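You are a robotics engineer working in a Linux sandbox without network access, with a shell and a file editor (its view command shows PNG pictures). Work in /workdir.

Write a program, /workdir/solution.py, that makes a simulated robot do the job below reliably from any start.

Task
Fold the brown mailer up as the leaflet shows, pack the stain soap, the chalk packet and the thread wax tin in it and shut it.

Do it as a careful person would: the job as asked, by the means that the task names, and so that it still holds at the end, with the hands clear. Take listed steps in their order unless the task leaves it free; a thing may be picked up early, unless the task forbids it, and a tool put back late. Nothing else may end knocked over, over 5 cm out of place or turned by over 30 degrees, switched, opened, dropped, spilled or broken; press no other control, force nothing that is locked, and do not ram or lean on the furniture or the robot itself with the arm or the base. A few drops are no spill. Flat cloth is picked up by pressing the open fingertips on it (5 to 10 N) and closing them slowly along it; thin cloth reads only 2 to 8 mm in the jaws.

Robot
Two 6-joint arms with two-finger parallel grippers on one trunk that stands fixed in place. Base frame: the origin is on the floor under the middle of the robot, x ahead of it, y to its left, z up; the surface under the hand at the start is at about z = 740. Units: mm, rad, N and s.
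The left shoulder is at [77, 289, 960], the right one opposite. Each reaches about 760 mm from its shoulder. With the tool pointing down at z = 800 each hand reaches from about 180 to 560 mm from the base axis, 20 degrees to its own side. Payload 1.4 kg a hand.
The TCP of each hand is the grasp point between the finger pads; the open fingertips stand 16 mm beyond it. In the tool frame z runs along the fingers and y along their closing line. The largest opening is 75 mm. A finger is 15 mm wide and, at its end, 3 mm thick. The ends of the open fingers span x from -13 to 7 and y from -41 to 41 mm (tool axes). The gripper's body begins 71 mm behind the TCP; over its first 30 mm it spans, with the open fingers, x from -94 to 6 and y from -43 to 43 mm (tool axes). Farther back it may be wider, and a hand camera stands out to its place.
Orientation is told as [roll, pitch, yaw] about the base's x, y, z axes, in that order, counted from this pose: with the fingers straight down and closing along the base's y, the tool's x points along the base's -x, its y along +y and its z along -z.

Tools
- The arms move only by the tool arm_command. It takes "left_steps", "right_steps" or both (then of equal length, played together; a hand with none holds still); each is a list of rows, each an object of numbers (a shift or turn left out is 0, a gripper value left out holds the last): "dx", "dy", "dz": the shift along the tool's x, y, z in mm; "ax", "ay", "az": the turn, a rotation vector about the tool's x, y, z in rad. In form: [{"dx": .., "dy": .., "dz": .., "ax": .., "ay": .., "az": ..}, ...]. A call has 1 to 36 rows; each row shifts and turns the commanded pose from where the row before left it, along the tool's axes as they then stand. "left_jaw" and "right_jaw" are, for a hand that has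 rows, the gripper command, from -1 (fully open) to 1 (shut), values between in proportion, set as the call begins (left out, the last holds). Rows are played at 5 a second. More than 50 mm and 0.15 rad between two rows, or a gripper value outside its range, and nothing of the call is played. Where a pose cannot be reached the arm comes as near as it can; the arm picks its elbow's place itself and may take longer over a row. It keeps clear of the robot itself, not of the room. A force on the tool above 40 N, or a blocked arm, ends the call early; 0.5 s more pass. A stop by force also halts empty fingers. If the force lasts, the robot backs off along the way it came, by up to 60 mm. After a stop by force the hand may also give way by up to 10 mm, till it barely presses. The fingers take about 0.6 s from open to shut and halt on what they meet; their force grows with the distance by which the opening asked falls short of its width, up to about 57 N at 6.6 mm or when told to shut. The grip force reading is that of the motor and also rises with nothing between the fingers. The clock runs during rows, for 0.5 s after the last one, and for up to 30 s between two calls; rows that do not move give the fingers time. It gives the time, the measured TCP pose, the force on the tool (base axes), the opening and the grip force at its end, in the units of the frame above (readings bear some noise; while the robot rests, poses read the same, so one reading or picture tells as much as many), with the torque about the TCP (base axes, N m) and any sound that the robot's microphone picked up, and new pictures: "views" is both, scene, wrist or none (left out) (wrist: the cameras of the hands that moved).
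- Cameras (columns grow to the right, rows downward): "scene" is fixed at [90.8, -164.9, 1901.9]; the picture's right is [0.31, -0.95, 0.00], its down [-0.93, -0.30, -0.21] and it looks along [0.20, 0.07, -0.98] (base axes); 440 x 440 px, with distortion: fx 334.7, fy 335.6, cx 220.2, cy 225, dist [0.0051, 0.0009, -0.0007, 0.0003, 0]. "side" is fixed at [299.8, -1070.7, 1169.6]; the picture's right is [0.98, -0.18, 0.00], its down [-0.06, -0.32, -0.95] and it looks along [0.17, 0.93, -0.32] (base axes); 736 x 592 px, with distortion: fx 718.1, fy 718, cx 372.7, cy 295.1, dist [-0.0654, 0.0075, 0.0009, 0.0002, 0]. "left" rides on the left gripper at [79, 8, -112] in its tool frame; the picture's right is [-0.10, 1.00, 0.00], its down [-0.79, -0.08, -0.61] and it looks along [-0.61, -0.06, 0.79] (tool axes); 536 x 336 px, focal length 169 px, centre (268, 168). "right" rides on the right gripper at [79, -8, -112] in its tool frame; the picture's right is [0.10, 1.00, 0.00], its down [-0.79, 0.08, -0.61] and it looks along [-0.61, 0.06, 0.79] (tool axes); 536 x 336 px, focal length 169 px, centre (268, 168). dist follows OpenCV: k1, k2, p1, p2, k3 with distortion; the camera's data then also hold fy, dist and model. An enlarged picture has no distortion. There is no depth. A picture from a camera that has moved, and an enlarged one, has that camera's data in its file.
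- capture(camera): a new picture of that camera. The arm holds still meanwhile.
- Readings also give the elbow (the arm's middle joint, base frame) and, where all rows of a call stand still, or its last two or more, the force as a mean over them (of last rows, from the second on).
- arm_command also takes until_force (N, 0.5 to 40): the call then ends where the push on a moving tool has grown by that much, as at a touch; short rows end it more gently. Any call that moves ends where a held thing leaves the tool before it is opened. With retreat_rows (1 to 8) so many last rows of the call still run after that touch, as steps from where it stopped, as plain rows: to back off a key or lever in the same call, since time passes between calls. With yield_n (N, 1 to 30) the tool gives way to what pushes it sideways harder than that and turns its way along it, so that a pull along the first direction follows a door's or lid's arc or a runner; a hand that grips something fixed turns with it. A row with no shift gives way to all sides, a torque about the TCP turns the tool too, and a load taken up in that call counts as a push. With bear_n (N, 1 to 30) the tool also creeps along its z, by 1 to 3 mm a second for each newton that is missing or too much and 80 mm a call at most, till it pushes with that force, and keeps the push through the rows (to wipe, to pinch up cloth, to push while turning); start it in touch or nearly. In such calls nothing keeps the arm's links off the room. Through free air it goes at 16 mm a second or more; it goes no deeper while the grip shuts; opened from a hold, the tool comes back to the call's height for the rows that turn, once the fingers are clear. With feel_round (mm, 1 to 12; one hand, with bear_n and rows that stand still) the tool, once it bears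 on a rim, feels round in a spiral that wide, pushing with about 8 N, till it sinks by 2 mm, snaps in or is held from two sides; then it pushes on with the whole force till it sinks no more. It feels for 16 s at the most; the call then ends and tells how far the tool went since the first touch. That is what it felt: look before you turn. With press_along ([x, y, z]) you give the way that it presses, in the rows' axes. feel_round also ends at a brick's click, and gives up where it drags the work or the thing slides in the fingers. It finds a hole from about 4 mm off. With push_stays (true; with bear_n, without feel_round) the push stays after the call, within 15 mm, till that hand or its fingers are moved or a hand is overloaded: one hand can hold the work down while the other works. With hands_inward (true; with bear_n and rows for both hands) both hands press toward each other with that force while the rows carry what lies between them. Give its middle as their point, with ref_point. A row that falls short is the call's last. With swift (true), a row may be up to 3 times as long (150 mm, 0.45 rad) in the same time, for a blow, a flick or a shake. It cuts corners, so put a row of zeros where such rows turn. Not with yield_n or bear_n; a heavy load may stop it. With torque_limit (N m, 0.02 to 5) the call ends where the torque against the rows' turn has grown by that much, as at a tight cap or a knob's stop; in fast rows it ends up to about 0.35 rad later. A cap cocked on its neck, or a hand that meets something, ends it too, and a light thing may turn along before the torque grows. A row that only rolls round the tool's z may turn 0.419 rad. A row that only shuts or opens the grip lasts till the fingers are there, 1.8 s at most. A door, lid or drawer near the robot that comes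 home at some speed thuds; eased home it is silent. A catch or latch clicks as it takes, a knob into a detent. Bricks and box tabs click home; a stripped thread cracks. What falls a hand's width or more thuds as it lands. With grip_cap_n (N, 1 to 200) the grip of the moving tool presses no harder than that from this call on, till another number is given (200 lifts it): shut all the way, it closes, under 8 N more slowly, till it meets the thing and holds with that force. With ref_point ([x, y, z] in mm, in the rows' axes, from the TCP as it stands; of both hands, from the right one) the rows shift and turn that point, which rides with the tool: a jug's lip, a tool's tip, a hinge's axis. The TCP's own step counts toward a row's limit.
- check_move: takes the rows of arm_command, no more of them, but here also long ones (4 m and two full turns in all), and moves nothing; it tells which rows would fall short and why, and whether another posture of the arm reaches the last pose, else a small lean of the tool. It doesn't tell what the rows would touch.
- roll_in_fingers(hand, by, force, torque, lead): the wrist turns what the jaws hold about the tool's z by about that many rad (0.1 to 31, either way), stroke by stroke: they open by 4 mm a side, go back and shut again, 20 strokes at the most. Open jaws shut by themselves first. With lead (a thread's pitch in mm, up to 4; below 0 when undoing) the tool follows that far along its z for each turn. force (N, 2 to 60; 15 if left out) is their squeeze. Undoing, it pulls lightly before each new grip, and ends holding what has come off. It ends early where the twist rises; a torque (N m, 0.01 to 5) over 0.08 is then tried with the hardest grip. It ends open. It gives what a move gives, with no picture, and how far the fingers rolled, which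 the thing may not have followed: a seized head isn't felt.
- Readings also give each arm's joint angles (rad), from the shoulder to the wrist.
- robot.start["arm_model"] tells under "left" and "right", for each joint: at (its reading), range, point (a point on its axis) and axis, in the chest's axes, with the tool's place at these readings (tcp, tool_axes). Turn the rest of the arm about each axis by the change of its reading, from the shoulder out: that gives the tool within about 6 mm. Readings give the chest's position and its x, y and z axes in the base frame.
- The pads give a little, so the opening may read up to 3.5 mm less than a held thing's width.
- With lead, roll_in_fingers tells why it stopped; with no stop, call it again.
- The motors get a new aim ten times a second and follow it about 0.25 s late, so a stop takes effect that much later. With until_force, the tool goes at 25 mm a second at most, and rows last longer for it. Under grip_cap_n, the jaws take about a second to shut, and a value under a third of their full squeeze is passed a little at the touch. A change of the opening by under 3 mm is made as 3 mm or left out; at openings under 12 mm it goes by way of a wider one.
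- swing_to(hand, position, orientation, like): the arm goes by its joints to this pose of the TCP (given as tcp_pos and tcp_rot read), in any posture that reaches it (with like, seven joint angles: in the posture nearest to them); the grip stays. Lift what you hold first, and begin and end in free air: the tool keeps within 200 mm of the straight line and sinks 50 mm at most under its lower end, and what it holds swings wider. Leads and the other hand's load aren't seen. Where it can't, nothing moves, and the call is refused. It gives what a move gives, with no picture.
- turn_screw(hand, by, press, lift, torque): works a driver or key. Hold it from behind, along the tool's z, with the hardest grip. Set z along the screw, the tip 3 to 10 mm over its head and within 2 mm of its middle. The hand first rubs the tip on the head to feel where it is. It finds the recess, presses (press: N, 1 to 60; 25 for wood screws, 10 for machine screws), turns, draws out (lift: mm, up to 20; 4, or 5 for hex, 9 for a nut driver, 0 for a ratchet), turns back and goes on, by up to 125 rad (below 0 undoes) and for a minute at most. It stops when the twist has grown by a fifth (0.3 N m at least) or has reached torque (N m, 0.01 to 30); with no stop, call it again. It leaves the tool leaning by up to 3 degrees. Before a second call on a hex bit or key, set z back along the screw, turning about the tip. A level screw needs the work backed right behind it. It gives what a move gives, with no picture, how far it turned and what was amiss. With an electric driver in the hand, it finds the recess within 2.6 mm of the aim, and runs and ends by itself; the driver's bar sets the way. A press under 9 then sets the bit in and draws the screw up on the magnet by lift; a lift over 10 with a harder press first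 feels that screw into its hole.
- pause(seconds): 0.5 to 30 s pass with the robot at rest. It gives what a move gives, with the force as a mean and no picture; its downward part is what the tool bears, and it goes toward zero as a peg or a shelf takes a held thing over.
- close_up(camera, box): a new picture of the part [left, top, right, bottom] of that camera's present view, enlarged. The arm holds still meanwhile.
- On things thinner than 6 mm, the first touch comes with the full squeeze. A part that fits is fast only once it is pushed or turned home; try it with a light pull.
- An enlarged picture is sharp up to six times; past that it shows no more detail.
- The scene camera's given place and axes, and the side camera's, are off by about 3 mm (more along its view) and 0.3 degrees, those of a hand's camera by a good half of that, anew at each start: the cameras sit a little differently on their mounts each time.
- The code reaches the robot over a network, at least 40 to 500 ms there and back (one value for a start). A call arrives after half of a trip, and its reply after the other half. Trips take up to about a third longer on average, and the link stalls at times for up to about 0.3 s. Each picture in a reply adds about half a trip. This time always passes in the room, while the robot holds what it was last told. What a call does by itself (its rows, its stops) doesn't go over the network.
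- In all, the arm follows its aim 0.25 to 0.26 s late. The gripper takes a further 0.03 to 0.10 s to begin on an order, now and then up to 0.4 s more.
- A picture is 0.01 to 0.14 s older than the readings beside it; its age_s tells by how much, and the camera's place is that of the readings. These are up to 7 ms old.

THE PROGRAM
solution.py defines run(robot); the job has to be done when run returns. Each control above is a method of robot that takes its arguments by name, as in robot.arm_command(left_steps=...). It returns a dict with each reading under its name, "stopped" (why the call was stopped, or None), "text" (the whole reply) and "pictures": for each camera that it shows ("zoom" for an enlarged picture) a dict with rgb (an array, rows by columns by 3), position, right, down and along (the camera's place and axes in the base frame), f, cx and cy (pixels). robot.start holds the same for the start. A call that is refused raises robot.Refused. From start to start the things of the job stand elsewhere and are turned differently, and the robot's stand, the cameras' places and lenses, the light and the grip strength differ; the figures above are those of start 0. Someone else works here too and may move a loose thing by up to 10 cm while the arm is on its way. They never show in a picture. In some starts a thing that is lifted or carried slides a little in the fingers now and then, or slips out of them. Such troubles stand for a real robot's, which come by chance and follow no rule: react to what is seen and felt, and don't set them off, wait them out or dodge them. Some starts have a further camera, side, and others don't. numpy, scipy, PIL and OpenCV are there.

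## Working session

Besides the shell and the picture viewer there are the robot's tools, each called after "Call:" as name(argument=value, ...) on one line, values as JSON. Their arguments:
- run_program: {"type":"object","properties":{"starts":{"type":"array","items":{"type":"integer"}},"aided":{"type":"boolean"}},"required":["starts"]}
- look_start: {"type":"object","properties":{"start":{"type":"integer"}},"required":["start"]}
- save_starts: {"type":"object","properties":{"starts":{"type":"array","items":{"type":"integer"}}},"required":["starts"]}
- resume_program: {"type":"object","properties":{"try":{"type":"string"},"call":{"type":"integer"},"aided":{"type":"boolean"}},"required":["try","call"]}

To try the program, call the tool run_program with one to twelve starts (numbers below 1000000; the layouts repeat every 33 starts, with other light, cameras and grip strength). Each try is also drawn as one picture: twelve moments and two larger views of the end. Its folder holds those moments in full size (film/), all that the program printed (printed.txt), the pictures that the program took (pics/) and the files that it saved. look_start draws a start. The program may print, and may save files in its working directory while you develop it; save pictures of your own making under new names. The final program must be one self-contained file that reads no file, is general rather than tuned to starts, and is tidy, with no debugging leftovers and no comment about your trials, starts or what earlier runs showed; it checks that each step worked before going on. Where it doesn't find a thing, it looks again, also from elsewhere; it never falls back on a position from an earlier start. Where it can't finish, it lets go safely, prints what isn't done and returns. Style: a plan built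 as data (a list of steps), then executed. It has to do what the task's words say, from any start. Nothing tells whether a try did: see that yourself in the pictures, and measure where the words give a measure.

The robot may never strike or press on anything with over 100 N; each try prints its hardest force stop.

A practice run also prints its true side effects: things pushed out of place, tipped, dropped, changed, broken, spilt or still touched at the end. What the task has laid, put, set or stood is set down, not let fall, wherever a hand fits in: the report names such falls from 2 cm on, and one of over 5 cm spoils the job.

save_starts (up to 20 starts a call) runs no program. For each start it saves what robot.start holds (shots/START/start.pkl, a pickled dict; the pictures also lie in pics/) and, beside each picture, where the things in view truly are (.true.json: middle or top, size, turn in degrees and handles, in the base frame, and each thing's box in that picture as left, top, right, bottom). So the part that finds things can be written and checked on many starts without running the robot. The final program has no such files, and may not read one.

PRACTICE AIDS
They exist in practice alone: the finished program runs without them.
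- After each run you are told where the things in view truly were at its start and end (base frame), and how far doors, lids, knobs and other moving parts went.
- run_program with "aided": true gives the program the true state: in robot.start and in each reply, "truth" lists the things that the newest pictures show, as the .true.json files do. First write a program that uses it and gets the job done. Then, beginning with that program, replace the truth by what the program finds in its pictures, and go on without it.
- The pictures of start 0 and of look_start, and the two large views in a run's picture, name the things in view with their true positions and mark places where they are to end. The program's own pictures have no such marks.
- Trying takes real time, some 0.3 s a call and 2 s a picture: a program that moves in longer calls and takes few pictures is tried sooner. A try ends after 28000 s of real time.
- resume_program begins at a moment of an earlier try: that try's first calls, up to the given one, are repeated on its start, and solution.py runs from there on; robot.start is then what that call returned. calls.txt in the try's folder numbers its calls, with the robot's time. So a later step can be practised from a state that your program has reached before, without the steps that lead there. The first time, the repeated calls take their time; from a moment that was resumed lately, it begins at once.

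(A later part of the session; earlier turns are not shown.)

```bash
cd /workdir; cat src/10_base.py src/20_mailer.py src/40_arm.py
```

```text
"""Folds a roll-end mailer from its flat blank, packs three things in it and shuts it.

Units are mm, N and degrees; joint angles and rotation vectors are in rad.
"""
import re
from collections import namedtuple
from itertools import product

import cv2
import numpy as np
from scipy.optimize import least_squares

TABLE = 740.0
HANDS = ("left", "right")
CAMERAS = ("scene", *HANDS)
X, Y, Z = np.eye(3)


class Failed(Exception):
    """A step could not be done."""


# ---------------------------------------------------------------- geometry

def vec(*v):
    return np.array(v, float)


def unit(v):
    return np.asarray(v, float) / np.linalg.norm(v)


def rot(v):
    """Rotation matrix of a rotation vector."""
    return cv2.Rodrigues(np.asarray(v, float))[0]


def rotvec(m):
    v = vec(m[2, 1] - m[1, 2], m[0, 2] - m[2, 0], m[1, 0] - m[0, 1]) / 2
    s, c = np.linalg.norm(v), (np.trace(m) - 1) / 2
    if c < -0.99:
        return cv2.Rodrigues(m)[0].ravel()
    return v if s < 1e-9 else v / s * np.arctan2(s, c)


def turn(axis, degrees):
    return rot(np.asarray(axis, float) * np.radians(degrees))


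def wrap(degrees):
    return (degrees + 180) % 360 - 180


class Pose:
    """A rigid placement: position p and rotation r."""

    def __init__(self, p=(0, 0, 0), r=np.eye(3)):
        self.p, self.r = np.array(p, float), np.array(r, float)

    def __mul__(self, other):
        return Pose(self.p + self.r @ other.p, self.r @ other.r)

    def __call__(self, points):
        return np.asarray(points, float) @ self.r.T + self.p

    def inverse(self):
        return Pose(-self.r.T @ self.p, self.r.T)

    def shifted(self, by):
        return Pose(self.p + by, self.r)

    def nudged(self, twist):
        return Pose(self.p + twist[:3], rot(twist[3:]) @ self.r)

    def twist_to(self, other):
        return np.r_[other.p - self.p, rotvec(other.r @ self.r.T)]

    @property
    def yaw(self):
        return azimuth(self.r[:, 0])


def hinge(point, axis, degrees):
    r = turn(axis, degrees)
    return Pose(point - r @ point, r)


def on_table(x, y, yaw):
    return Pose((x, y, TABLE), turn(Z, yaw))


def close_to(a, b, distance, degrees):
    return np.linalg.norm(a.p - b.p) < distance and abs(wrap(a.yaw - b.yaw)) < degrees


def azimuth(v):
    return np.degrees(np.arctan2(v[1], v[0]))


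def spaced(first, last, step):
    """Evenly spaced values from first to last, at most a step apart."""
    return np.linspace(first, last, max(1, int(np.ceil(abs(last - first) / step))) + 1)


def cuboid(low, high):
    return np.array(list(product(*zip(low, high))), float)


# ---------------------------------------------------------------- the mailer
# Its frame lies on the table under the middle of the floor panel: x runs to
# the right side wall, y to the back wall. Outlines are those of the flat blank.

CARD = 3.0


def _mirrored(outline):
    return [(-x, y) for x, y in outline[::-1]]


def _panels():
    """name -> (parent, point on the crease, axis of folding up, outline)"""
    front = [(0, -119.6), (5.5, -121), (9.7, -125.3), (11, -130.5), (100.2, -130.5), (100.2, -61.5)]
    tuck = [(87.4, 250), (87.4, 291.5), (85.8, 299.6), (80.6, 307), (73.8, 311.4), (65.7, 313)]
    ear = [(100.2, 64.9), (153.5, 64.9), (157.4, 68.7), (157.4, 112.7), (132, 126.5), (100.2, 128.3)]
    panels = {
        "floor": (None, (0, 61.5), -X, [(103.3, -61.5), (103.3, 61.5), (-103.3, 61.5), (-103.3, -61.5)]),
        "front": ("floor", (0, -61.5), -X, front + _mirrored(front[1:])),
        "back": ("floor", (0, 61.5), X, [(100.2, 61.5), (100.2, 130.6), (-100.2, 130.6), (-100.2, 61.5)]),
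        "lid": ("back", (0, 130.6), X, [(92.6, 130.6), (92.6, 250), (-92.6, 250), (-92.6, 130.6)]),
        "tuck": ("lid", (0, 250), X, tuck + _mirrored(tuck)),
    }
    sided = {
        "front ear": ("front", 100, [(x, -y) for x, y in ear[::-1]]),
        "back ear": ("back", 100, ear),
        "wing": ("lid", 92.3, [(92.6, 133.7), (101, 134.8), (111, 138.3), (121, 145), (133, 157),
                               (143, 169.4), (151.9, 183.8), (151.9, 222.4), (92.6, 243.8)]),
        "outer": ("floor", 103.3, [(103.3, -62.8), (172.4, -62.8), (172.4, 62.8), (103.3, 62.8)]),
        "top": ("{} outer", 172.4, [(172.4, -59), (179.2, -58.8), (179.2, 58.8), (172.4, 59)]),
        "inner": ("{} top", 179.2, [(179.2, -58.8), (246, -55.7), (246, -44.3), (249, -42), (249, -22.5),
                                    (246, -20.2), (246, 20.2), (249, 22.5), (249, 42), (246, 44.3),
                                    (246, 55.7), (179.2, 58.8)]),
    }
    for side, sign in (("left", -1), ("right", 1)):
        for name, (parent, x, outline) in sided.items():
            panels[f"{side} {name}"] = (parent.format(side), (sign * x, 0), -sign * Y,
                                        outline if sign > 0 else _mirrored(outline))
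    return panels


PANELS = _panels()


def panel_poses(base, angles):
    """Where each panel's part of the flat blank lies with the creases at these angles. The floor's angle tips it up."""
    poses = {}
    for name, (parent, point, axis, _) in PANELS.items():
        poses[name] = poses.get(parent, base) * hinge(vec(*point, CARD / 2), axis, angles.get(name, 0))
    return poses


def rim_samples(outline, spacing):
    """Points along a counter-clockwise outline, with their outward normals."""
    points, normals = [], []
    for a, b in zip(outline, outline[1:] + outline[:1]):
        a, b = vec(*a, 0), vec(*b, 0)
        length = np.linalg.norm(b - a)
        if length > 6:
            n = max(1, int(length / spacing))
            along = (b - a) / length
            points += [a + along * (1.5 + (length - 3) * (i + 0.5) / n) for i in range(n)]
            normals += [np.cross(along, Z)] * n
    return np.array(points).reshape(-1, 3), np.array(normals).reshape(-1, 3)


def _blank_rim():
    polygons = [np.array(p[3], np.float32) for p in PANELS.values()]
    samples = [rim_samples(p[3], 4) for p in PANELS.values()]
    points, normals = (np.concatenate(s) for s in zip(*samples))
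    free = [all(cv2.pointPolygonTest(g, tuple(p[:2]), False) < 0 for g in polygons)
            for p in points + 5 * normals]
    return points[free] + CARD * Z, normals[free]


BLANK_RIM = _blank_rim()


def apart(a, b):
    """How far the blank's rim shifts at most between two poses."""
    return np.abs(a(BLANK_RIM[0]) - b(BLANK_RIM[0])).max()


# ---------------------------------------------------------------- the arms

TIP = Pose((0, 0, 16))
DOWN = np.diag([-1.0, 1.0, -1.0])
JOINTS = [0, 1, 3, 4, 5, 6]
# a hand's camera, palm and wrist as balls, each with the upper front corner of the space round the robot's beam that it must not enter
BULK = [((79, 0, -128), 2, (190, 440, 885)), ((-44, 0, -105), 50, (190, 440, 950)), ((-44, 0, -212), 53, (190, 440, 885))]


class Arm:
    """One arm's kinematics, its calibration and what it was last told.

    Poses are those of the point between the fingertips.
    """

    PLAY = np.radians([0.23, 0.07, 0.03, 0.05, 0.09, 0.07])
    SAG = np.radians([0, 0.04, 0.05, 0.6, 1.05, 0])
    STIFFNESS = vec(80, 80, 80, 10, 10, 10)
    BIAS = np.radians([0, -0.4, -0.1, -0.2, 0, 0])
    # joint zeros, base shift, base tilt, camera shift, camera turn, extra sag
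    SPREAD = np.r_[0.02, 0.02, 0.02, 0.04, 0.04, 0.04, 12, 8, 5, 0.01, 0.025, [1.7] * 3, [0.004] * 3, 0.001, 0.005]

    def __init__(self, name, start):
        self.name = name
        model = start["arm_model"][name]
        self.zero = np.array(model["at"])[JOINTS]
        self.low, self.high = np.array(model["range"])[JOINTS].T
        chest = Pose(start["chest position"], np.array(start["chest axes"]).T)
        self.points = chest(np.array(model["point"])[JOINTS])
        self.axes = np.array([unit(chest.r @ a) for a in np.array(model["axis"])[JOINTS]])
        u, _, v = np.linalg.svd(np.array(model["tool_axes"]).T)
        self.home = chest * Pose(model["tcp"], u @ v) * TIP
        self.errors = np.zeros(len(self.SPREAD))
        self.sightings = []
        self.read(start)
        self.mount = self.nominal(self.q).inverse() * View(start["pictures"][name]).pose
        self.stand()

    def stand(self):
        """Take the arm as it stands for what it is told."""
        self.aim, self.sent = self.q.copy(), self.q.copy()
        self.way, self.trim, self.push = np.zeros((3, 6))
        self.goal = self.pose()

    def read(self, reply):
        self.q = np.array(reply[self.name + "_joint angles"])[JOINTS]
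        self.width = reply[self.name + "_grip_width"]
        self.force = np.array(reply[self.name + "_wrist_force"])

    def chain(self, q):
        """The tip's pose, and the joints' points and axes."""
        p, r, points, axes = np.zeros(3), np.eye(3), [], []
        for point, axis, angle in zip(self.points, self.axes, q - self.zero):
            o, a = p + r @ point, r @ axis
            step = rot(a * angle)
            p, r = o + step @ (p - o), step @ r
            points.append(o)
            axes.append(a)
        return Pose(p, r) * self.home, np.array(points), np.array(axes)

    def nominal(self, q):
        return self.chain(q)[0]

    def weight(self, q):
        """The torque of the arm's own weight on each joint."""
        tip, points, axes = self.chain(q)
        masses = np.array([(points[1] + points[2]) / 2, (points[2] + points[3]) / 2, points[4], tip((-40, 0, -126))])
        carried = np.array([[0, 0, 0, 0], [1.2, 1, 0.7, 0.8], [0, 1, 0.7, 0.8], [0, 0, 0.7, 0.8],
                            [0, 0, 0, 0.8], [0, 0, 0, 0.8]])
        levers = carried @ masses - carried.sum(1)[:, None] * points
        return -0.00981 * (levers[:, 1] * axes[:, 0] - levers[:, 0] * axes[:, 1])

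    def true(self, q, play=0, errors=None, weight=None):
        """Where the tip really is at these readings."""
        e = self.errors if errors is None else errors
        weight = self.weight(q) if weight is None else weight
        sag = (self.SAG + vec(0, e[17], 0, e[18], 0, 0)) * weight
        tip = self.nominal(q + e[:6] + sag - self.PLAY * play)
        tilt = rot(vec(e[9], e[10], 0))
        return Pose(self.points[0] + e[6:9] + tilt @ (tip.p - self.points[0]), tilt @ tip.r)

    def play(self):
        return np.clip((self.sent - self.q) / vec(0.004, 0.01, 0.01, 0.01, 0.01, 0.01), -1, 1)

    def strain(self):
        """The torque that each joint surely puts on the world, beyond its friction."""
        lag, drag = self.sent - self.q - self.BIAS, self.drag(self.q)
        return self.STIFFNESS * (lag - np.clip(lag, -drag, drag))

    def pose(self):
        return self.true(self.q, self.play(), weight=self.weight(self.q) - self.strain())

    def torques(self, q, push):
        return self.jacobian(q).T @ push / 1000

    def bearable(self, q, push):
        """As much of a push as leaves no joint so far behind its command that the arm counts as blocked."""
        return push / max(1, (np.abs(self.torques(q, push)) / self.STIFFNESS + self.drag(q)).max() / 0.155)

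    def lens(self, errors=None):
        e = self.errors if errors is None else errors
        return self.mount.nudged(e[11:17])

    def jacobian(self, q):
        tip, points, axes = self.chain(q)
        return np.vstack([np.cross(axes, tip.p - points).T, axes.T])

    def solve(self, pose, q, push=np.zeros(6), free=np.ones(6)):
        """The readings near q that bring the tip nearest to a pose by the free joints, and the pose that they give."""
        weights = np.repeat((1, 30), 3)
        for _ in range(25):
            tip = self.true(q, weight=self.weight(q) - self.torques(q, push))
            step = np.linalg.lstsq(weights[:, None] * self.jacobian(q) * free, weights * tip.twist_to(pose), rcond=None)[0]
            if np.abs(step).max() < 1e-4:
                break
            q = q + step * min(1, 0.4 / np.abs(step).max())
        return q, tip

    def reach(self, pose, q, push=np.zeros(6)):
        """As `solve`, within the joints' ranges; for their sake the hand may be turned a little off the pose."""
        low, high, free = np.maximum(self.low + 0.09, (-9, -9, 0.35, -9, -9, -9)), self.high - 0.09, np.ones(6)
        for _ in range(3):
            q, tip = self.solve(pose, q, push, free)
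            inside = (low <= q + 1e-6) & (q - 1e-6 <= high)
            if inside.all() and np.linalg.norm(tip.twist_to(pose) / np.repeat((3, 0.2), 3)) < 1:
                return q, tip
            q, free = np.clip(q, low, high), free * inside
        raise Failed(f"the {self.name} hand cannot reach {pose.p.round()}")

    def slack(self, pose):
        """How many degrees the joints stay off their limits at this pose, or how many mm the hand stays off the robot's beam."""
        q, tip = self.solve(pose, self.zero)
        if np.linalg.norm(tip.p - pose.p) > 0.5:
            return -1
        beam = min(np.linalg.norm(np.maximum(np.abs(self.nominal(q)(part)) - corner, 0)) - radius for part, radius, corner in BULK)
        return min(beam, np.degrees(min((q - self.low).min(), (self.high - q).min(), q[2] - 0.25)))

    def drag(self, q):
        """By how much each joint trails its command for friction."""
        return np.radians([0.25, np.clip(0.175 * self.weight(q)[1] - 0.3, 0.5, 2), 0.9, 0.8, 0.85, 0.85])

    def command(self):
        """The joint command that brings the arm to rest at its aim."""
        spring = self.torques(self.aim, self.push) / self.STIFFNESS
        return np.clip(self.aim + self.drag(self.aim) * self.way + self.trim + self.BIAS + spring, self.low + 0.04, self.high - 0.04)

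    def learn(self, lens, information):
        """Refit the calibration with one more measured pose of the hand's camera."""
        spread = 0.3 * np.linalg.inv(information) + np.diag(np.repeat((0.5, 0.0015), 3) ** 2)
        self.sightings.append((self.q, self.play(), self.weight(self.q), lens,
                               np.linalg.cholesky(np.linalg.inv(spread)).T))

        def misses(scaled):
            e = scaled * self.SPREAD
            return np.concatenate([scaled] + [w @ (self.true(q, play, e, weight) * self.lens(e)).twist_to(seen)
                                              for q, play, weight, seen, w in self.sightings])

        fit = least_squares(misses, self.errors / self.SPREAD, loss="soft_l1", f_scale=2, max_nfev=12)
        self.errors = fit.x * self.SPREAD
        self.goal = self.true(self.aim)


def between(start, waypoints, step, angle):
    """Poses from start through the waypoints, at most step mm and angle rad apart."""
    poses = []
    for goal in waypoints:
        twist = start.twist_to(goal)
        n = max(1, int(np.ceil(max(np.linalg.norm(twist[:3]) / step, np.linalg.norm(twist[3:]) / angle) - 1e-6)))
        poses += [start.nudged(twist * (i + 1) / n) for i in range(n)]
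        start = goal
    return poses


class Waypoint(namedtuple("Waypoint", "pose wrench")):
    """A pose of the fingertips, and the force and torque (N mm) that they are to put on the world there."""

    def __new__(cls, pose, force=(0, 0, 0), torque=(0, 0, 0)):
        return super().__new__(cls, pose, np.r_[force, torque].astype(float))

    def shifted(self, by):
        return Waypoint(self.pose.shifted(by))


class Body:
    """Moves the two arms and takes pictures."""

    def __init__(self, robot):
        self.robot = robot
        self.arms = {h: Arm(h, robot.start) for h in HANDS}
        self.lenses = {camera: View(robot.start["pictures"][camera]) for camera in CAMERAS}
        self.overhead = self.lenses["scene"].pose
        self.clicks = 0

    def call(self, control, **arguments):
        reply = getattr(self.robot, control)(**arguments)
        self.clicks += str(reply.get("heard")).count("click")
        return reply

    def play(self, commands, jaws=None, rest=0, **options):
        """Send joint commands, one list for each hand that moves, as rows."""
        n = max(len(c) for c in commands.values()) + rest
        commands = {h: c + c[-1:] * (n - len(c)) for h, c in commands.items()}
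        tracks = {h: [self.arms[h].nominal(q) * TIP.inverse() for q in [self.arms[h].sent] + c] for h, c in commands.items()}
        rows, sources, passed = {h: [] for h in commands}, [], {h: [self.arms[h].sent] for h in commands}
        for i in range(n):
            parts = max(len(between(t[i], [t[i + 1]], 48, 0.145)) for t in tracks.values())
            sources += [i] * parts
            for h, t in tracks.items():
                poses = [t[i].nudged(t[i].twist_to(t[i + 1]) * k / parts) for k in range(parts + 1)]
                passed[h] += list(np.linspace(passed[h][-1], commands[h][i], parts + 1)[1:])
                for a, b in zip(poses, poses[1:]):
                    step = a.inverse() * b
                    rows[h].append(dict(zip(("dx", "dy", "dz", "ax", "ay", "az"),
                                            np.r_[step.p, rotvec(step.r)].tolist())))
        grips = {h + "_jaw": float(np.clip(1 - opening / 37.5, -1, 1)) for h, opening in (jaws or {}).items()}
        for i in range(0, len(sources), 36):
            reply = self.call("arm_command", **{h + "_steps": r[i:i + 36] for h, r in rows.items()}, **grips, **options)
            for arm in self.arms.values():
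                arm.read(reply)
            let_go = re.search(r"row (\d+).*held thing left", reply["stopped"] or "")
            short = re.search(r"(left|right) hand out of reach.*?row (\d+).*?short by ([1-9][\d.]*)", reply["text"])
            if let_go:
                told, done = {h: [arm.sent] for h, arm in self.arms.items()}, sources[min(i + int(let_go[1]), len(sources)) - 1]
                for arm in self.arms.values():
                    arm.sent = arm.q.copy()
                return self.play({**told, **{h: c[done:] for h, c in commands.items()}}, jaws, 1, **options)
            if reply["stopped"]:
                for arm in self.arms.values():
                    arm.stand()
                raise Failed(f"an arm was {reply['stopped'].split(';')[0]}")
            if short:
                row = i + int(short[2])
                for h in commands:
                    length = np.linalg.norm([rows[h][row - 1][axis] for axis in ("dx", "dy", "dz")])
                    missing = min(1, float(short[3]) / (length + 0.1)) * (h == short[1])
                    self.arms[h].stand()
                    self.arms[h].sent = passed[h][row] + missing * (passed[h][row - 1] - passed[h][row])
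                raise Failed(f"the {short[1]} hand has come to the end of its reach")
        for h, c in commands.items():
            self.arms[h].sent = c[-1]

    def drive(self, plans, **options):
        """Play each hand's list of (joint angles, pose, wrench)."""
        commands = {h: [] for h in plans}
        for h, plan in plans.items():
            arm = self.arms[h]
            for q, arm.goal, arm.push in plan:
                arm.way = np.clip(arm.way + (q - arm.aim) / 0.004, -1, 1)
                arm.trim = arm.trim * np.exp(-np.abs(q - arm.aim).max() / 0.9)
                arm.aim = q
                commands[h].append(arm.command())
        self.play(commands, **options)

    def travel(self, ways, **options):
        """Take each hand by its joints through poses in free air."""
        plans = {}
        for h, waypoints in ways.items():
            arm, plans[h] = self.arms[h], []
            q = arm.aim
            for goal, _ in waypoints:
                end, goal = arm.reach(goal, arm.zero)
                n = int(np.abs(end - q).max() / 0.1) + 1
                plans[h] += [(q + (end - q) * t, goal, np.zeros(6)) for t in np.arange(1, n + 1) / n]
                q = end
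        self.drive(plans, **options)

    def move(self, ways, step=25, **options):
        """Take each hand straight from waypoint to waypoint."""
        plans = {}
        for h, waypoints in ways.items():
            arm, plans[h] = self.arms[h], []
            q, pose, push = arm.aim, arm.goal, arm.push
            for goal, force in waypoints:
                twist = pose.twist_to(goal)
                n = int(np.ceil(max(np.linalg.norm(twist[:3]) / step, np.linalg.norm(twist[3:]) / 0.1,
                                    np.linalg.norm((force - push)[:3]) / 3, 1e-3)))
                for t in np.arange(1, n + 1) / n:
                    wrench = arm.bearable(q, push + (force - push) * t)
                    q, tip = arm.reach(pose.nudged(twist * t), q, wrench)
                    plans[h].append((q, tip, wrench))
                pose, push = goal, force
        self.drive(plans, **options)

    def follow(self, hand, waypoints, step=10, gain=0.7, most=3, **options):
        """Take a hand through its waypoints, making up at each for what it missed, with at most so many newtons."""
        arm = self.arms[hand]
        for waypoint in waypoints:
            self.move({hand: [waypoint]}, step, **options)
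            lag = np.linalg.solve(arm.jacobian(arm.q), arm.pose().twist_to(arm.goal))
            limit = most * vec(0.5, 0.5, 0.4, 0.25, 0.2, 0.06) / arm.STIFFNESS + arm.drag(arm.aim)
            arm.trim = np.clip(arm.trim + gain * lag, -limit, limit)

    def grip(self, hand, opening, rest=3, **options):
        self.play({hand: [self.arms[hand].sent]}, {hand: opening}, rest, **options)

    def camera(self, name):
        return self.overhead if name == "scene" else self.arms[name].pose() * self.arms[name].lens()

    def view(self, camera, points=None):
        """A new picture: the whole of it, or an enlarged part that holds these points."""
        if points is None:
            reply, name = self.call("capture", camera=camera), camera
        else:
            whole = self.lenses[camera]
            uv, size = whole.project(points, self.camera(camera)), vec(*whole.rgb.shape[1::-1])
            low, high = np.clip(uv.min(0), 0, size), np.clip(uv.max(0), 0, size)
            half = np.maximum((high - low) / 2, size / 12)
            middle = np.clip((low + high) / 2, half, size - half)
            box = np.r_[middle - half, middle + half].astype(int).tolist()
            reply, name = self.call("close_up", camera=camera, box=box), "zoom"
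        return View(reply["pictures"][name], self.camera(camera))
```

```bash
cd /workdir; cat src/50_job.py; cat exp/dev.py; cat lg.sh sm.sh
```

```text
# ---------------------------------------------------------------- ways to hold the hands

def facing(yaw, lean=0, towards=0):
    """A tool orientation: fingers down and turned by yaw, then leant so that the tips lead towards an azimuth."""
    return turn(turn(Z, towards) @ -Y, lean) @ turn(Z, yaw) @ DOWN


def pointing(lean_x, lean_y, camera):
    """A tool orientation whose tips lead by these angles along x and y, with the hand's camera towards a direction."""
    z = unit((np.tan(np.radians(lean_x)), np.tan(np.radians(lean_y)), -1))
    y = unit(np.cross(z, camera))
    return np.c_[np.cross(y, z), y, z]


def side(hand):
    """The sign of the mailer's x on a hand's side, once the mailer faces the robot."""
    return 1 if hand == "right" else -1


def other(hand):
    return HANDS[hand == "left"]


def leaning(hand, outward, backward, camera=-90):
    """`pointing` as the right hand would, with the camera towards an azimuth; the left hand's is the mirror image."""
    return pointing(side(hand) * outward, backward, turn(Z, camera) @ X * (side(hand), 1, 1))


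def from_shoulder(hand, points):
    return np.asarray(points)[..., :2] - (60, -300 * side(hand))


def natural(hand, point):
    """The most upright pose in which a hand easily reaches a point."""
    out = from_shoulder(hand, point)
    return Pose(point, facing(azimuth(out), max(0, (np.linalg.norm(out) - 385) / 6.3), azimuth(out)))


def along(value, table):
    """Interpolates the row of a table whose first column has this value."""
    table = np.array(table, float)
    return [np.interp(value, table[:, 0], column) for column in table.T[1:]]


# ---------------------------------------------------------------- where the mailer goes

MIDDLE = vec(0, 55, 0)


def _press_spots():
    polygons = [np.array(p[3], np.float32) for p in PANELS.values()]
    return np.array([(x, y, CARD) for x in range(-225, 226, 15) for y in range(-112, 300, 15)
                     if max(cv2.pointPolygonTest(g, (x, y), True) for g in polygons) > 8
                     and np.linalg.norm(BLANK_RIM[0] - (x, y, CARD), axis=1).min() > 28])


PRESS_SPOTS = _press_spots()


def slide_path(start, goal, turning):
    """Poses of the blank while it turns about its middle and that middle goes straight."""
    a, b = start(MIDDLE), goal(MIDDLE)
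    n = int(max(abs(turning) / 4, np.linalg.norm(b - a) / 10)) + 1
    return [on_table(*(a + (b - a) * t)[:2], start.yaw + turning * t) * Pose(-MIDDLE) for t in np.arange(n + 1) / n]


def crowding(table, poses):
    """A cost that grows as the flat blank comes near other things."""
    rims = np.array([pose(BLANK_RIM[0][::4]) for pose in poses])
    return (np.maximum(0, 40 - table.room(rims).min(1)) ** 2).sum()


def raising_place(table):
    """Where the front and back walls are raised: askew, so that each hand reaches one, and clear of the robot's beam."""
    return min((on_table(415, y, -30) for y in range(-20, 81, 10)), key=lambda place: place.p[1] + crowding(table, [place]))


def working_place(table):
    """Where the mailer stands for the rest of the job: square in front of the robot."""
    return on_table(np.interp(table.low[0], (150, 200, 310, 350), (375, 395, 395, 425)), 0, -90)


def plan_slide(table, start, goal):
    """The blank's best path from start to goal, straight or by way of a place with room to turn."""
    short = wrap(goal.yaw - start.yaw)
    paths = []
    for turning in [short] + [short - 360 * np.sign(short)] * int(abs(short) > 100):
        paths.append(slide_path(start, goal, turning))
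        for x, y, share in product(range(0, 81, 40), range(-40, 121, 40), (0, 0.5)):
            via = on_table(max(350, table.low[0] + 110) + x, y, start.yaw + share * turning) * Pose(-MIDDLE)
            paths.append(slide_path(start, via, share * turning) + slide_path(via, goal, (1 - share) * turning)[1:])
    return min(paths, key=lambda path: crowding(table, path) + 30 * len(path))


# ---------------------------------------------------------------- the job

def sight_pose(hand, x, y, z, yaw, lean, towards):
    """A pose given for the left hand; the right hand's is the mirror image."""
    s = -side(hand)
    return Pose((x, s * y, z), facing(s * yaw, lean, s * towards))


WATCH = (280, 250, 1040, -45, 35, -45)
ASIDE = (180, 520, 970, 30, 5, 30)


class Work:
    """What is known of the scene, and the moves that all steps share. Points are in the mailer's frame."""

    def __init__(self, robot):
        self.body = Body(robot)
        self.arms = self.body.arms
        self.box, self.table = None, None
        self.shape = dict.fromkeys(PANELS, 0)
        self.places, self.laden, self.latched = {}, set(), set()

    def park(self, sight=WATCH, hands=HANDS):
        poses = {h: sight_pose(h, *sight) for h in hands}
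        ways = {h: [Waypoint(pose)] for h, pose in poses.items() if np.linalg.norm(self.arms[h].goal.p - pose.p) > 15}
        if ways:
            self.body.travel(ways, jaws=dict.fromkeys(ways, 75), rest=1)

    def around(self, margin, flat=()):
        """Points that enclose the mailer, also if some of its creases should be flat."""
        points = [corners(name, pose, 0) for shape in (self.shape, {**self.shape, **dict.fromkeys(flat, 0)})
                  for name, pose in panel_poses(self.box, shape).items()]
        return (np.concatenate(points)[:, None] + cuboid((-margin, -margin, 0), (margin, margin, 0))).reshape(-1, 3)

    def look(self, *creases):
        """Find the mailer and measure these creases, and those of its walls and lid that may have given way."""
        watched = [name for name in (("lid",) if self.latched else ("floor", "front", "back", "lid")) if self.shape[name]]
        watched += [name for name in PANELS if "ear" in name and PANELS[name][0] in watched]
        locked = [f"{hand} {name}" for hand in self.latched for name in ("top", "inner", "front ear", "back ear")]
        loose = [name for name in PANELS if name in (*creases, *watched) and name not in locked]
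        expected = self.box
        for sight, margin in ((WATCH, 45), (WATCH, 100), (ASIDE, 200)):
            self.park(sight)
            self.views = [self.body.view("scene", self.around(margin, creases))]
            found, share = search_mailer(self.views[0], self.box, self.shape, 44, margin + 90)
            if share > 0.5:
                moved, self.box = np.linalg.norm(found.p - self.box.p), found
                if moved < margin:
                    break
        else:
            raise Failed("the mailer is not to be seen")
        self.box = fit_mailer(self.views[0], self.box, self.shape, loose)
        if loose:
            self.park()
            self.views += [self.body.view(hand, self.around(25, creases)) for hand in HANDS]
            guesses = [self.box, expected] if apart(self.box, expected) > 3 else [self.box]
            self.box, self.shape = fit_shape(self.views, guesses, self.shape, loose)

    def tip(self, point, r, finger=(0, 0, 0), force=(0, 0, 0)):
        """The waypoint that puts a point of the fingers at a point with a force."""
        pose, force = self.box * Pose(point, r) * Pose(-np.asarray(finger)), self.box.r @ force
        return Waypoint(pose, force, np.cross(pose.r @ finger, force))

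    def panel(self, name, angles={}):
        return panel_poses(Pose(), {**self.shape, **angles})[name]

    def against(self, name, spot, angles, r, finger=(0, 0, 0), across=0, inward=0):
        """The waypoint that pushes a spot of a panel's outer face, across the panel and towards its crease."""
        pose = self.panel(name, angles)
        point = pose(spot)
        point[2] = max(point[2], 0)
        return self.tip(point, r, finger, pose.r @ (across * Z + inward * np.cross(PANELS[name][2], Z)))

    def where(self, hand, finger=(0, 0, 0)):
        return self.box.inverse()(self.arms[hand].pose()(finger))

    def hold(self, hand, point, r, force=20):
        """Press a flat panel on the table with shut fingertips, partly along them to spare the wrist."""
        point = vec(*point, CARD)
        self.body.travel({hand: [self.tip(point - 90 * r[:, 2] + 30 * Z, r)]}, jaws={hand: 0})
        self.body.move({hand: [self.tip(point + 20 * Z, r), self.tip(point + 4 * Z, r),
                               self.tip(point, r, force=force * unit(r[:, 2] * (0.4, 0.4, 0) - Z))]}, step=15)

    def pinch(self, hand, panel, **options):
        self.body.grip(hand, 0, **options)
        if not 0.8 < self.arms[hand].width < 6:
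            raise Failed(f"the {panel} is not between the fingers")

    def on_front(self, hand, angle, force=0, back=0):
        """The waypoint at which the fingers stand astride the front wall and press it on the table."""
        r = leaning(hand, -24, 90 - angle, 0)
        return self.tip(self.panel("front", {"front": angle})((58 * side(hand), -104, 1.5)) - back * r[:, 2], r, force=-force * Z)

    def pinch_front(self, hand, force):
        """Take the front wall between the fingers, set it upright and press the mailer on the table by it."""
        gate = self.on_front(hand, 87).shifted(self.box.r @ (120 * side(hand), -15, 110))
        self.body.travel({hand: [gate, self.on_front(hand, 87, back=70)]}, jaws={hand: 44})
        self.body.follow(hand, [self.on_front(hand, 87, back=back) for back in (40, 15, 0)])
        self.pinch(hand, "front wall")
        self.body.move({hand: [self.on_front(hand, 87, force)]})
        self.shape["front"] = 87

    def withdraw(self, hand, by=90, opening=None):
        """Take the load off, open the fingers if told to, and draw back along them."""
        rest = Waypoint(self.arms[hand].goal)
        if opening:
            self.body.move({hand: [rest]}, step=5)
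            self.body.grip(hand, opening, grip_cap_n=200)
        self.body.move({hand: [rest, rest.shifted(12 * Z), rest.shifted(12 * Z - by * rest.pose.r[:, 2])]}, rest=2)

    def let_go(self):
        """After a trouble: set down what is carried, take the load off both hands, free the fingers and draw them back."""
        for hand in sorted(HANDS, key=lambda h: np.linalg.norm(self.arms[h].push[:3])):
            arm = self.arms[hand]
            if arm.goal.p[2] < TABLE + 200:
                try:
                    if hand in self.laden:
                        self.laden.discard(hand)
                        self.body.move({hand: [Waypoint(Pose((*arm.goal.p[:2], TABLE + GRASP_HEIGHT), arm.goal.r), -3 * Z)]}, 6, rest=2)
                        arm.goal = arm.pose()
                    self.withdraw(hand, 70, min(75, arm.width + 25) if 0.8 < arm.width else None)
                except (Failed, self.body.robot.Refused) as trouble:
                    print(f"The {hand} hand does not draw back freely: {trouble}.")

    def catch(self, hand, edge, inward, r, finger):
        """Set a fingertip on the table outside a flat panel's edge and slide it in; whether it met the edge."""
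        edge = vec(*edge, 0)
        for gap in (5, 8, 11):
            start = edge - gap * inward
            self.body.move({hand: [self.tip(start + 25 * Z, r, finger), self.tip(start + 8 * Z, r, finger)]}, step=15)
            self.body.move({hand: [self.tip(start, r, finger), self.tip(start, r, finger, -4 * Z)]}, step=3)
            landed = self.where(hand, finger)
            goal = landed + inward * ((edge - landed) @ inward)
            self.body.move({hand: [self.tip(landed, r, finger, 1.5 * inward - 4 * Z),
                                   self.tip(goal, r, finger, 3 * inward - 4 * Z),
                                   self.tip(goal, r, finger, 5 * inward - 4 * Z)]}, step=2, rest=1)
            caught = self.where(hand, finger)
            if (edge - landed) @ inward > -1 and (caught - edge) @ inward < 6 and caught[2] - landed[2] < 2:
                return True
            self.body.move({hand: [self.tip(caught - 12 * inward + 3 * Z, r, finger)]})
        return False


# ---- getting ready

SIGHTS = [(330, 200, 900, 0, 10, -30), (360, 120, 830, -70, 10, -60), (300, 90, 850, -120, 25, -90),
          (400, 60, 820, 20, 35, 0), (380, 0, 830, -40, 35, -100), (280, 60, 820, 40, 5, 0),
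          (380, 180, 810, -20, 25, -120)]
CLOSE_SIGHTS = [(400, 150, 800, -10, 45, -85), (400, 20, 810, 80, 25, -40), (440, 90, 830, -90, 30, -30),
                (360, 60, 800, -25, 45, -35), WATCH]


def survey(work):
    """Find the blank and the table, and correct the overhead camera's pose by the blank."""
    work.park(ASIDE)
    whole = work.body.view("scene")
    rough, share = search_mailer(whole, on_table(450, 0, 0), work.shape, 180, 300)
    if share < 0.5:
        raise Failed("the blank is not in the picture")
    view = work.body.view("scene", rough(cuboid((-270, -150, 0), (270, 330, 0))))
    given = view.pose = work.body.lenses["scene"].pose
    fit_to_blank(view, rough, 12)
    seen = given * view.pose.inverse() * rough
    middle = seen(MIDDLE)
    middle = given.p + (middle - given.p) * (TABLE - given.p[2]) / (middle[2] - given.p[2])
    work.box = on_table(*middle[:2], seen.yaw) * Pose(-MIDDLE)
    view.pose = given
    fit_to_blank(view, work.box, 5, (4, 0.005))
    whole.pose = work.body.overhead = view.pose
    work.table = Table(whole, work.box)
    found = {item: find_item(whole, item, work.table.low, work.table.high, tolerance=16) for item in ITEMS}
    work.places = {item: pose for item, pose in found.items() if pose}


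def calibrate(work, hand, sights):
    """Learn where a hand truly is from its camera's pictures of the flat blank."""
    arm, before = work.arms[hand], work.box
    known, errors = list(arm.sightings), arm.errors
    for pose in [sight_pose(hand, *sight) for sight in sights]:
        if arm.slack(pose) < 5:
            continue
        work.body.travel({hand: [Waypoint(pose)]}, rest=2)
        view = work.body.view(hand)
        agree, information = fit_to_blank(view, work.box, 25 if len(arm.sightings) < 3 else 12)
        if agree > 50:
            arm.learn(view.pose, information)
    work.look()
    if apart(work.box, before) > 5:
        arm.sightings, arm.errors = known, errors
        raise Failed("the blank moved while it served as the reference")
    if len(arm.sightings) < 3:
        raise Failed(f"the {hand} hand's camera does not see the blank")


def slide_stroke(work, path):
    """Press on the flat blank with both hands and take it as far along a path as they reach."""
    tracks = np.array([pose(PRESS_SPOTS) for pose in path])
    room = {}
    for h in HANDS:
        out = np.linalg.norm(from_shoulder(h, tracks), axis=-1)
        room[h] = np.minimum.reduce([590 - out, out - 250, tracks[..., 0] - max(work.table.low[0] + 25, 300),
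                                     150 - np.linalg.norm(tracks - tracks[0], axis=-1)])
    spans = np.linalg.norm(PRESS_SPOTS[:, None] - PRESS_SPOTS, axis=-1) - 200
    across = tracks[:, :, None, 1] - tracks[:, None, :, 1] - 180
    margin = np.minimum(np.minimum(room["left"][:, :, None], room["right"][:, None]), np.minimum(spans, across))
    margin = np.minimum.accumulate(margin)
    last = int((margin.max((1, 2)) >= 0).sum()) - 1
    if last < 1:
        raise Failed("the blank is out of reach")
    ways = {h: tracks[:last + 1, i] for h, i in zip(HANDS, np.unravel_index(margin[last].argmax(), spans.shape))}

    def at(hand, point, height=0, force=(0, 0, 0)):
        return Waypoint(natural(hand, point).shifted(height * Z), force)

    work.body.travel({h: [at(h, w[0], 60)] for h, w in ways.items()}, jaws=dict.fromkeys(HANDS, 0))
    work.body.move({h: [at(h, w[0], 10), at(h, w[0], 0, -10 * Z)] for h, w in ways.items()}, step=12)
    work.body.move({h: [at(h, p, 0, 5 * unit(d) - 10 * Z) for p, d in zip(w, np.gradient(w, axis=0))]
                    for h, w in ways.items()}, step=40)
    work.body.move({h: [at(h, w[-1], 0, -8 * Z), at(h, w[-1], 5), at(h, w[-1], 60)] for h, w in ways.items()})
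    work.box = path[last]


def slide_blank(work):
    goal = raising_place(work.table)
    for _ in range(12):
        if close_to(work.box, goal, 12, 3.5):
            return
        slide_stroke(work, plan_slide(work.table, work.box, goal))
        work.look()
    raise Failed("the blank does not slide into place")

# ---- development harness
import pickle, base64, zlib, traceback, time as _time
np.set_printoptions(precision=1, suppress=True, linewidth=220)
_SNAP=[0]; TAG=['']
def log(*a):
    open('log.txt','a').write(' '.join(f'{x:.1f}' if isinstance(x,(float,np.floating)) else str(x) for x in a)+'\n')
class Counted:
    def __init__(s,robot,n=0): s._r=robot; s.n=n; s.start=robot.start; s.Refused=robot.Refused; s.last=robot.start; s.pic=robot.start; s.T={}
    def __getattr__(s,name):
        f=getattr(s._r,name)
        def g(**kw):
            r=f(**kw); s.n+=1; s.last=r
            if 'time' in r: s.lastmove=r
            if r.get('pictures'): s.pic=r; s.T.update(things(r))
            extra=[f'{k}: {v}' for k,v in r.items() if not any(w in k for w in ('stops so far','tcp','force','torque','grip_','joint','elbow','chest','time','text','stopped','truth','pictures','taken'))]
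            if r.get('stopped'): extra.append(r['stopped'])
            if extra and name!='check_move': log('   note',s.n,extra)
            return r
        return g
SHORT=lambda n:n.replace("brown mailer ","").replace('left ','L').replace('right ','R').replace(' wall','').replace('wall ','').replace('lid wing','wing').replace('front ear','fe').replace('back ear','be').replace(' flap','')
ORDER='floor front back Lfe Rfe Lbe Rbe Louter Ltop Linner Router Rtop Rinner lid Lwing Rwing tuck'.split()
LONG={SHORT(n):n for n in PANELS}
def angles_of(T):
    A={SHORT(n):t['now'] for n,t in T.items() if 'now' in t}
    m=T.get('brown mailer')
    if m: A['floor']=m['tilt']
    if m and m['tilt']<3:
        P={SHORT(n):t for n,t in T.items()}; frame=on_table(*m['centre'][:2],m['yaw'])
        for wall,k in (('back',1),('front',-1)):
            for e,sx in (('L',-1),('R',1)):
                n=e+wall[0]+'e'
                if wall not in A and n in P:
                    c=frame.inverse()(P[n]['centre']); G=np.arange(0,170,2.)
                    A[wall]=G[np.argmin([np.linalg.norm((panel_poses(Pose(),{wall:g,LONG[n]:A[n]})[LONG[n]]((sx*128.7,k*96.6,1.5))-c)[1:]) for g in G])]
    return A
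def snap(tag,rgb):
    cv2.imwrite(f's{_SNAP[0]:03d}_{tag.replace(" ","_")}.jpg',rgb[:,:,::-1]); _SNAP[0]+=1
def report(work,tag,T):
    A=angles_of(T); m=T.get('brown mailer'); out=''
    if m:
        out='box %.0f %.0f %.0f tilt %d'%(*m['centre'][:2],m['yaw'],m['tilt'])
        if work.box: out+=' err %.1f %.1f %.1f'%(*((work.box*work.panel('floor')).p[:2]-m['centre'][:2]),wrap(work.box.yaw-m['yaw']))
    items=[]
    for it in ITEMS:
        if it.name in T and work.box and np.abs(work.box.inverse()(T[it.name]['centre'])[:2]).max()<130:
            t=T[it.name]; fr=on_table(*m['centre'][:2],m['yaw']) if m else work.box
            items.append('%s(%.0f %.0f %.0f y%.0f t%d)'%(it.name.split()[-1],*fr.inverse()(t['centre']),wrap(t['yaw']-fr.yaw),t['tilt']))
    log(f'[{work.body.robot.n}] {tag}:',' '.join(f'{k}={A[k]:.0f}'+(f'({work.shape[LONG[k]]:.0f})' if abs(A[k]-work.shape[LONG[k]])>3.5 else '') for k in ORDER if k in A and (abs(A[k])>1.5 or work.shape[LONG[k]])),'|',out,*items)
    return A
def things(r): return {t['name']:t for t in r.get('truth',[])}
def side_picture(work,tag,point=None,size=460):
    b=work.body
    if 'side' not in work.sidecam: return {}
    v=View(work.sidecam['side']);m=work.box((0,20,70)) if point is None else point;u=v.project(m);k=size/2*v.focal[0]/v.pose.inverse()(m)[2]
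    H,W=v.rgb.shape[:2];k=min(k,H/1.6-1);u=np.clip(u,[k,k*.8],[W-k,H-k*.8])
    r=b.robot.close_up(camera='side',box=[int(u[0]-k),int(u[1]-k*.8),int(u[0]+k),int(u[1]+k*.8)])
    snap(tag,r['pictures']['zoom']['rgb']); return things(r)
def truth(work,tag='',side=True,scene=True):
    T={}
    if scene or 'side' not in work.sidecam: v=work.body.view('scene',work.box(cuboid((-230,-120,0),(230,200,0)))); T=things(work.body.robot.pic); snap(tag,v.rgb)
    if side: T.update(side_picture(work,tag))
    return report(work,tag,T)
def keep(work,tag,views,T,before=None):
    pickle.dump(dict(tag=tag,views=[dict(png=cv2.imencode('.png',v.rgb)[1],focal=v.focal,centre=v.centre,dist=v.dist,p=v.pose.p,r=v.pose.r) for v in views],before=before,box=work.box and (work.box.p,work.box.yaw),shape=dict(work.shape),truth=T,angles={LONG[k]:v for k,v in angles_of(T).items()}),open(f'look_{work.body.robot.n:04d}.pkl','wb'))
def where(work,*hands,tag=''):
    for h in hands:
        a=work.arms[h];p=a.pose()
        log('   ',tag,h[0],'tip',work.box.inverse()(p.p),'miss',work.box.r.T@(p.p-a.goal.p),'read',-work.box.r.T@a.force,'felt','w',a.width)
_look=Work.look
def strip(views,h=330): return np.hstack([cv2.resize(v.rgb,(v.rgb.shape[1]*h//v.rgb.shape[0],h),interpolation=cv2.INTER_AREA) for v in views])
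def look(self,*loose,**k):
    r=self.body.robot; r.T={}; before=(self.box.p,self.box.yaw,dict(self.shape),loose); self.views=[]
    try: return _look(self,*loose,**k)
    finally:
        if self.views:
            T=r.T; snap(TAG[0],strip(self.views))
            if SIDE and self.shape['front']: T.update(side_picture(self,TAG[0]))
            keep(self,TAG[0],self.views,T,before); A=report(self,TAG[0],T)
            if FEED: self.shape.update({LONG[k]:v for k,v in A.items() if LONG[k] in loose})
Work.look=look
FEED=False
_find=find_item
def find_item(view,item,*a,**k):
    p=_find(view,item,*a,**k); r=WORK[0].body.robot; t=things(r.pic).get(item.name); cam=list(r.pic['pictures'])[0]
    log(f'    [{r.n}] {cam} {item.name}:',None if p is None else '%.0f %.0f %.0f'%(*p.p[:2],p.yaw),'' if not t else 'true %.0f %.0f %.0f y%.0f t%d'%(*t['centre'],t['yaw'],t['tilt']))
    if cam in HANDS: keep(WORK[0],'wrist '+item.name,[view],things(r.pic))
    return p
WORK=[None]
def enc(o):
    if isinstance(o,Item): return ('@item',o.name)
    if isinstance(o,Counted): return None
    if isinstance(o,list) and o and isinstance(o[0],View): return []
    if isinstance(o,TableMap): return ('@obj','TableMap',dict(cell=o.cell,low=o.low))
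    if isinstance(o,(Work,Body,Arm,Pose,View,Table)): return ('@obj',type(o).__name__,enc(o.__dict__))
    if isinstance(o,dict): return {enc(k):enc(v) for k,v in o.items()}
    if isinstance(o,(list,tuple)): return type(o)(enc(v) for v in o)
    if isinstance(o,np.ndarray) and o.ndim==3 and o.size>1e5: return ('@zeros',o.shape,str(o.dtype))
    if isinstance(o,np.ndarray) and o.size>5e4: return ('@half',np.minimum(o,255).astype(np.uint8))
    return o
def dec(o):
    if isinstance(o,tuple) and o and isinstance(o[0],str) and o[0][:1]=='@':
        if o[0]=='@obj': c=globals()[o[1]];x=c.__new__(c);x.__dict__.update(dec(o[2]));return x
        if o[0]=='@zeros': return np.zeros(o[1],o[2])
        if o[0]=='@half': return o[1].astype(float)
        if o[0]=='@item': return next(i for i in ITEMS if i.name==o[1])
    if isinstance(o,dict): return {dec(k):dec(v) for k,v in o.items()}
    if isinstance(o,(list,tuple)): return type(o)(dec(v) for v in o)
    return o
def checkpoint(work,name,nxt):
    pickle.dump((work.body.robot.n,nxt,enc(work)),open(f'ck_{name}.pkl','wb'))
def short_name(entry): return entry[1].__name__+''.join('_'+(a.name.split()[-1] if isinstance(a,Item) else a[0] if isinstance(a,str) else str(len(a))) for a in entry[2])
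def steps(work,first,last=None,retry=True):
    names=[short_name(e) for e in PLAN]
    a=names.index(first) if first else 0; b=names.index(last)+1 if last else len(PLAN)
    for i in range(a,b):
        TAG[0]=names[i]; checkpoint(work,names[i],names[i])
        if retry:
            if not attempt(work,PLAN[i]): log('GAVE UP at',names[i]); return False
        else: PLAN[i][1](work,*PLAN[i][2])
    checkpoint(work,names[b] if b<len(PLAN) else 'end',names[b] if b<len(PLAN) else None)
    log('END calls',work.body.robot.n); return True
_let_go=Work.let_go
def let_go(self):
    log(f'[{self.body.robot.n}] TROUBLE in',TAG[0],':',traceback.format_exc().strip().split('\n')[-1],'@',[f'{f.name}:{f.lineno}' for f in traceback.extract_tb(sys.exc_info()[2])][1:])
    if self.box: where(self,*HANDS); truth(self,'trouble')
    if STOP is True or STOP and TAG[0].startswith(STOP): raise SystemExit
    _let_go(self)
Work.let_go=let_go
import sys
SIDE=False; STOP=False
def run(robot):
    nxt=None
    if STATES:
        t,STATE=min(STATES,key=lambda s:abs(s[0]-robot.start['time'])); assert abs(t-robot.start['time'])<1.5,(t,robot.start['time'])
        n,nxt,e=pickle.loads(zlib.decompress(base64.b64decode(STATE))); work=dec(e); work.body.robot=Counted(robot,n); work.arms=work.body.arms
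        work.body.__dict__.setdefault('clicks',0); work.__dict__.setdefault('curled',set()); work.__dict__.setdefault('laden',set()); work.__dict__.setdefault('latched',{h for h in HANDS if work.shape[h+' outer']>80})
    else:
        work=Work(Counted(robot)); work.sidecam={k:v for k,v in robot.start['pictures'].items() if k=='side'}
    WORK[0]=work
    try: experiment(work,nxt)
    except SystemExit: pass
    except Exception:
        log(traceback.format_exc())
        if work.box: where(work,*HANDS); truth(work,'crash')
TRACE=None
_play=Body.play
def play(self,commands,*a,**k):
    _play(self,commands,*a,**k)
    w=WORK[0]; f=sys._getframe(1)
    while f.f_code.co_name in ('play','drive','move','follow','travel','grip'): f=f.f_back
    if TRACE and w.box and sys._getframe(1).f_code.co_name!='play':
        mode=TRACE(f.f_code.co_name,f.f_lineno,self.robot.n)
        if mode: where(w,*commands,tag=f'{self.robot.n} {f.f_code.co_name}:{f.f_lineno}')
        if mode and mode>1: truth(w,f'{f.f_code.co_name}{f.f_lineno}',side=mode>2,scene=mode!=3)
        if mode==5:
            for h in commands: snap('wrist',self.view(h).rgb)
Body.play=play
def line(text,nth=0):
    return [i+1 for i,l in enumerate(SOURCE.split('\n')) if text in l][nth]
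#!/bin/bash
# lg.sh [run]: the newest log, shortened
cd /workdir; R=${1:-$(ls -dt runs/*/ | head -1)}; echo $R; sed -E -e 's/\| box/|/' -e 's/tilt 0 //' -e 's/ felt.*w / w /' -e 's/the commanded pose is now the measured one//' -e 's/ [LR][fb]e=(89|9[01])( |\([0-9]*\) )/ /g;s/ [LR][fb]e=(89|9[01]) / /g' -e 's/ [LR](outer|top|inner)=(8[6-9]|9[0-4])(\([0-9]*\))?//g' -e '/stopped in row [0-9]* \(.* hand\): the held thing left the tool; .\]/{/heard/!d}' ${NOITEM:+-e 's/ soap\(.*//'} $R/log.txt | cut -c1-${W:-190} | tail -${N:-100}
#!/bin/bash
# sm.sh PREFIX : troubles and last state of each try of a run
cd /workdir; for R in runs/${1:-$(ls -t runs | head -1 | cut -c1-3)}_*/; do echo "== $R $(grep -c . $R/log.txt) lines; $(tail -1 $R/printed.txt | cut -c1-60)"; N=999 ./lg.sh $R | grep -E "TROUBLE|GAVE|Error|END|force" | sed -e 's/<run_path>.Failed: //' | cut -c1-170; NOITEM=1 N=400 ./lg.sh $R | grep -E "^\[" | tail -1; done
```

```bash
cd /workdir; ls runs/112_start13 | head -80; cut -c1-220 runs/112_start13/printed.txt | tail -60
```

```text
calls.txt
ck_roll_side_r.pkl
film
film.png
log.txt
pics
printed.txt
s000_roll_side1651.jpg
s001_curl_flap1603.jpg
s002_catch1086.jpg
s003_catch1087.jpg
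s004_catch1090.jpg
s005_curl_flap1605.jpg
s006_curl_flap1606.jpg
s007_curl_flap1608.jpg
s008_curl_flap1609.jpg
s009_curl_flap1610.jpg
s010_curl_flap1610.jpg
s011_curl_flap1611.jpg
s012_curl_flap1611.jpg
s013_curl_flap1611.jpg
s014_curl_flap1611.jpg
s015_curl_flap1611.jpg
s016_curl_flap1611.jpg
s017_curl_flap1611.jpg
s018_roll_side1659.jpg
s019_roll_side1659.jpg
s020_roll_side1663.jpg
s021_roll_side1663.jpg
s022_roll_side1663.jpg
s023_roll_side1663.jpg
s024_roll_side1663.jpg
s025_roll_side1663.jpg
s026_roll_side1663.jpg
s027_roll_side1663.jpg
s028_roll_side1664.jpg
s029_squeeze1637.jpg
s030_squeeze1638.jpg
s031_trouble.jpg
s032_trouble.jpg
solution.py
Trouble at 'roll the right side wall in': the right side wall does not fold shut.
```

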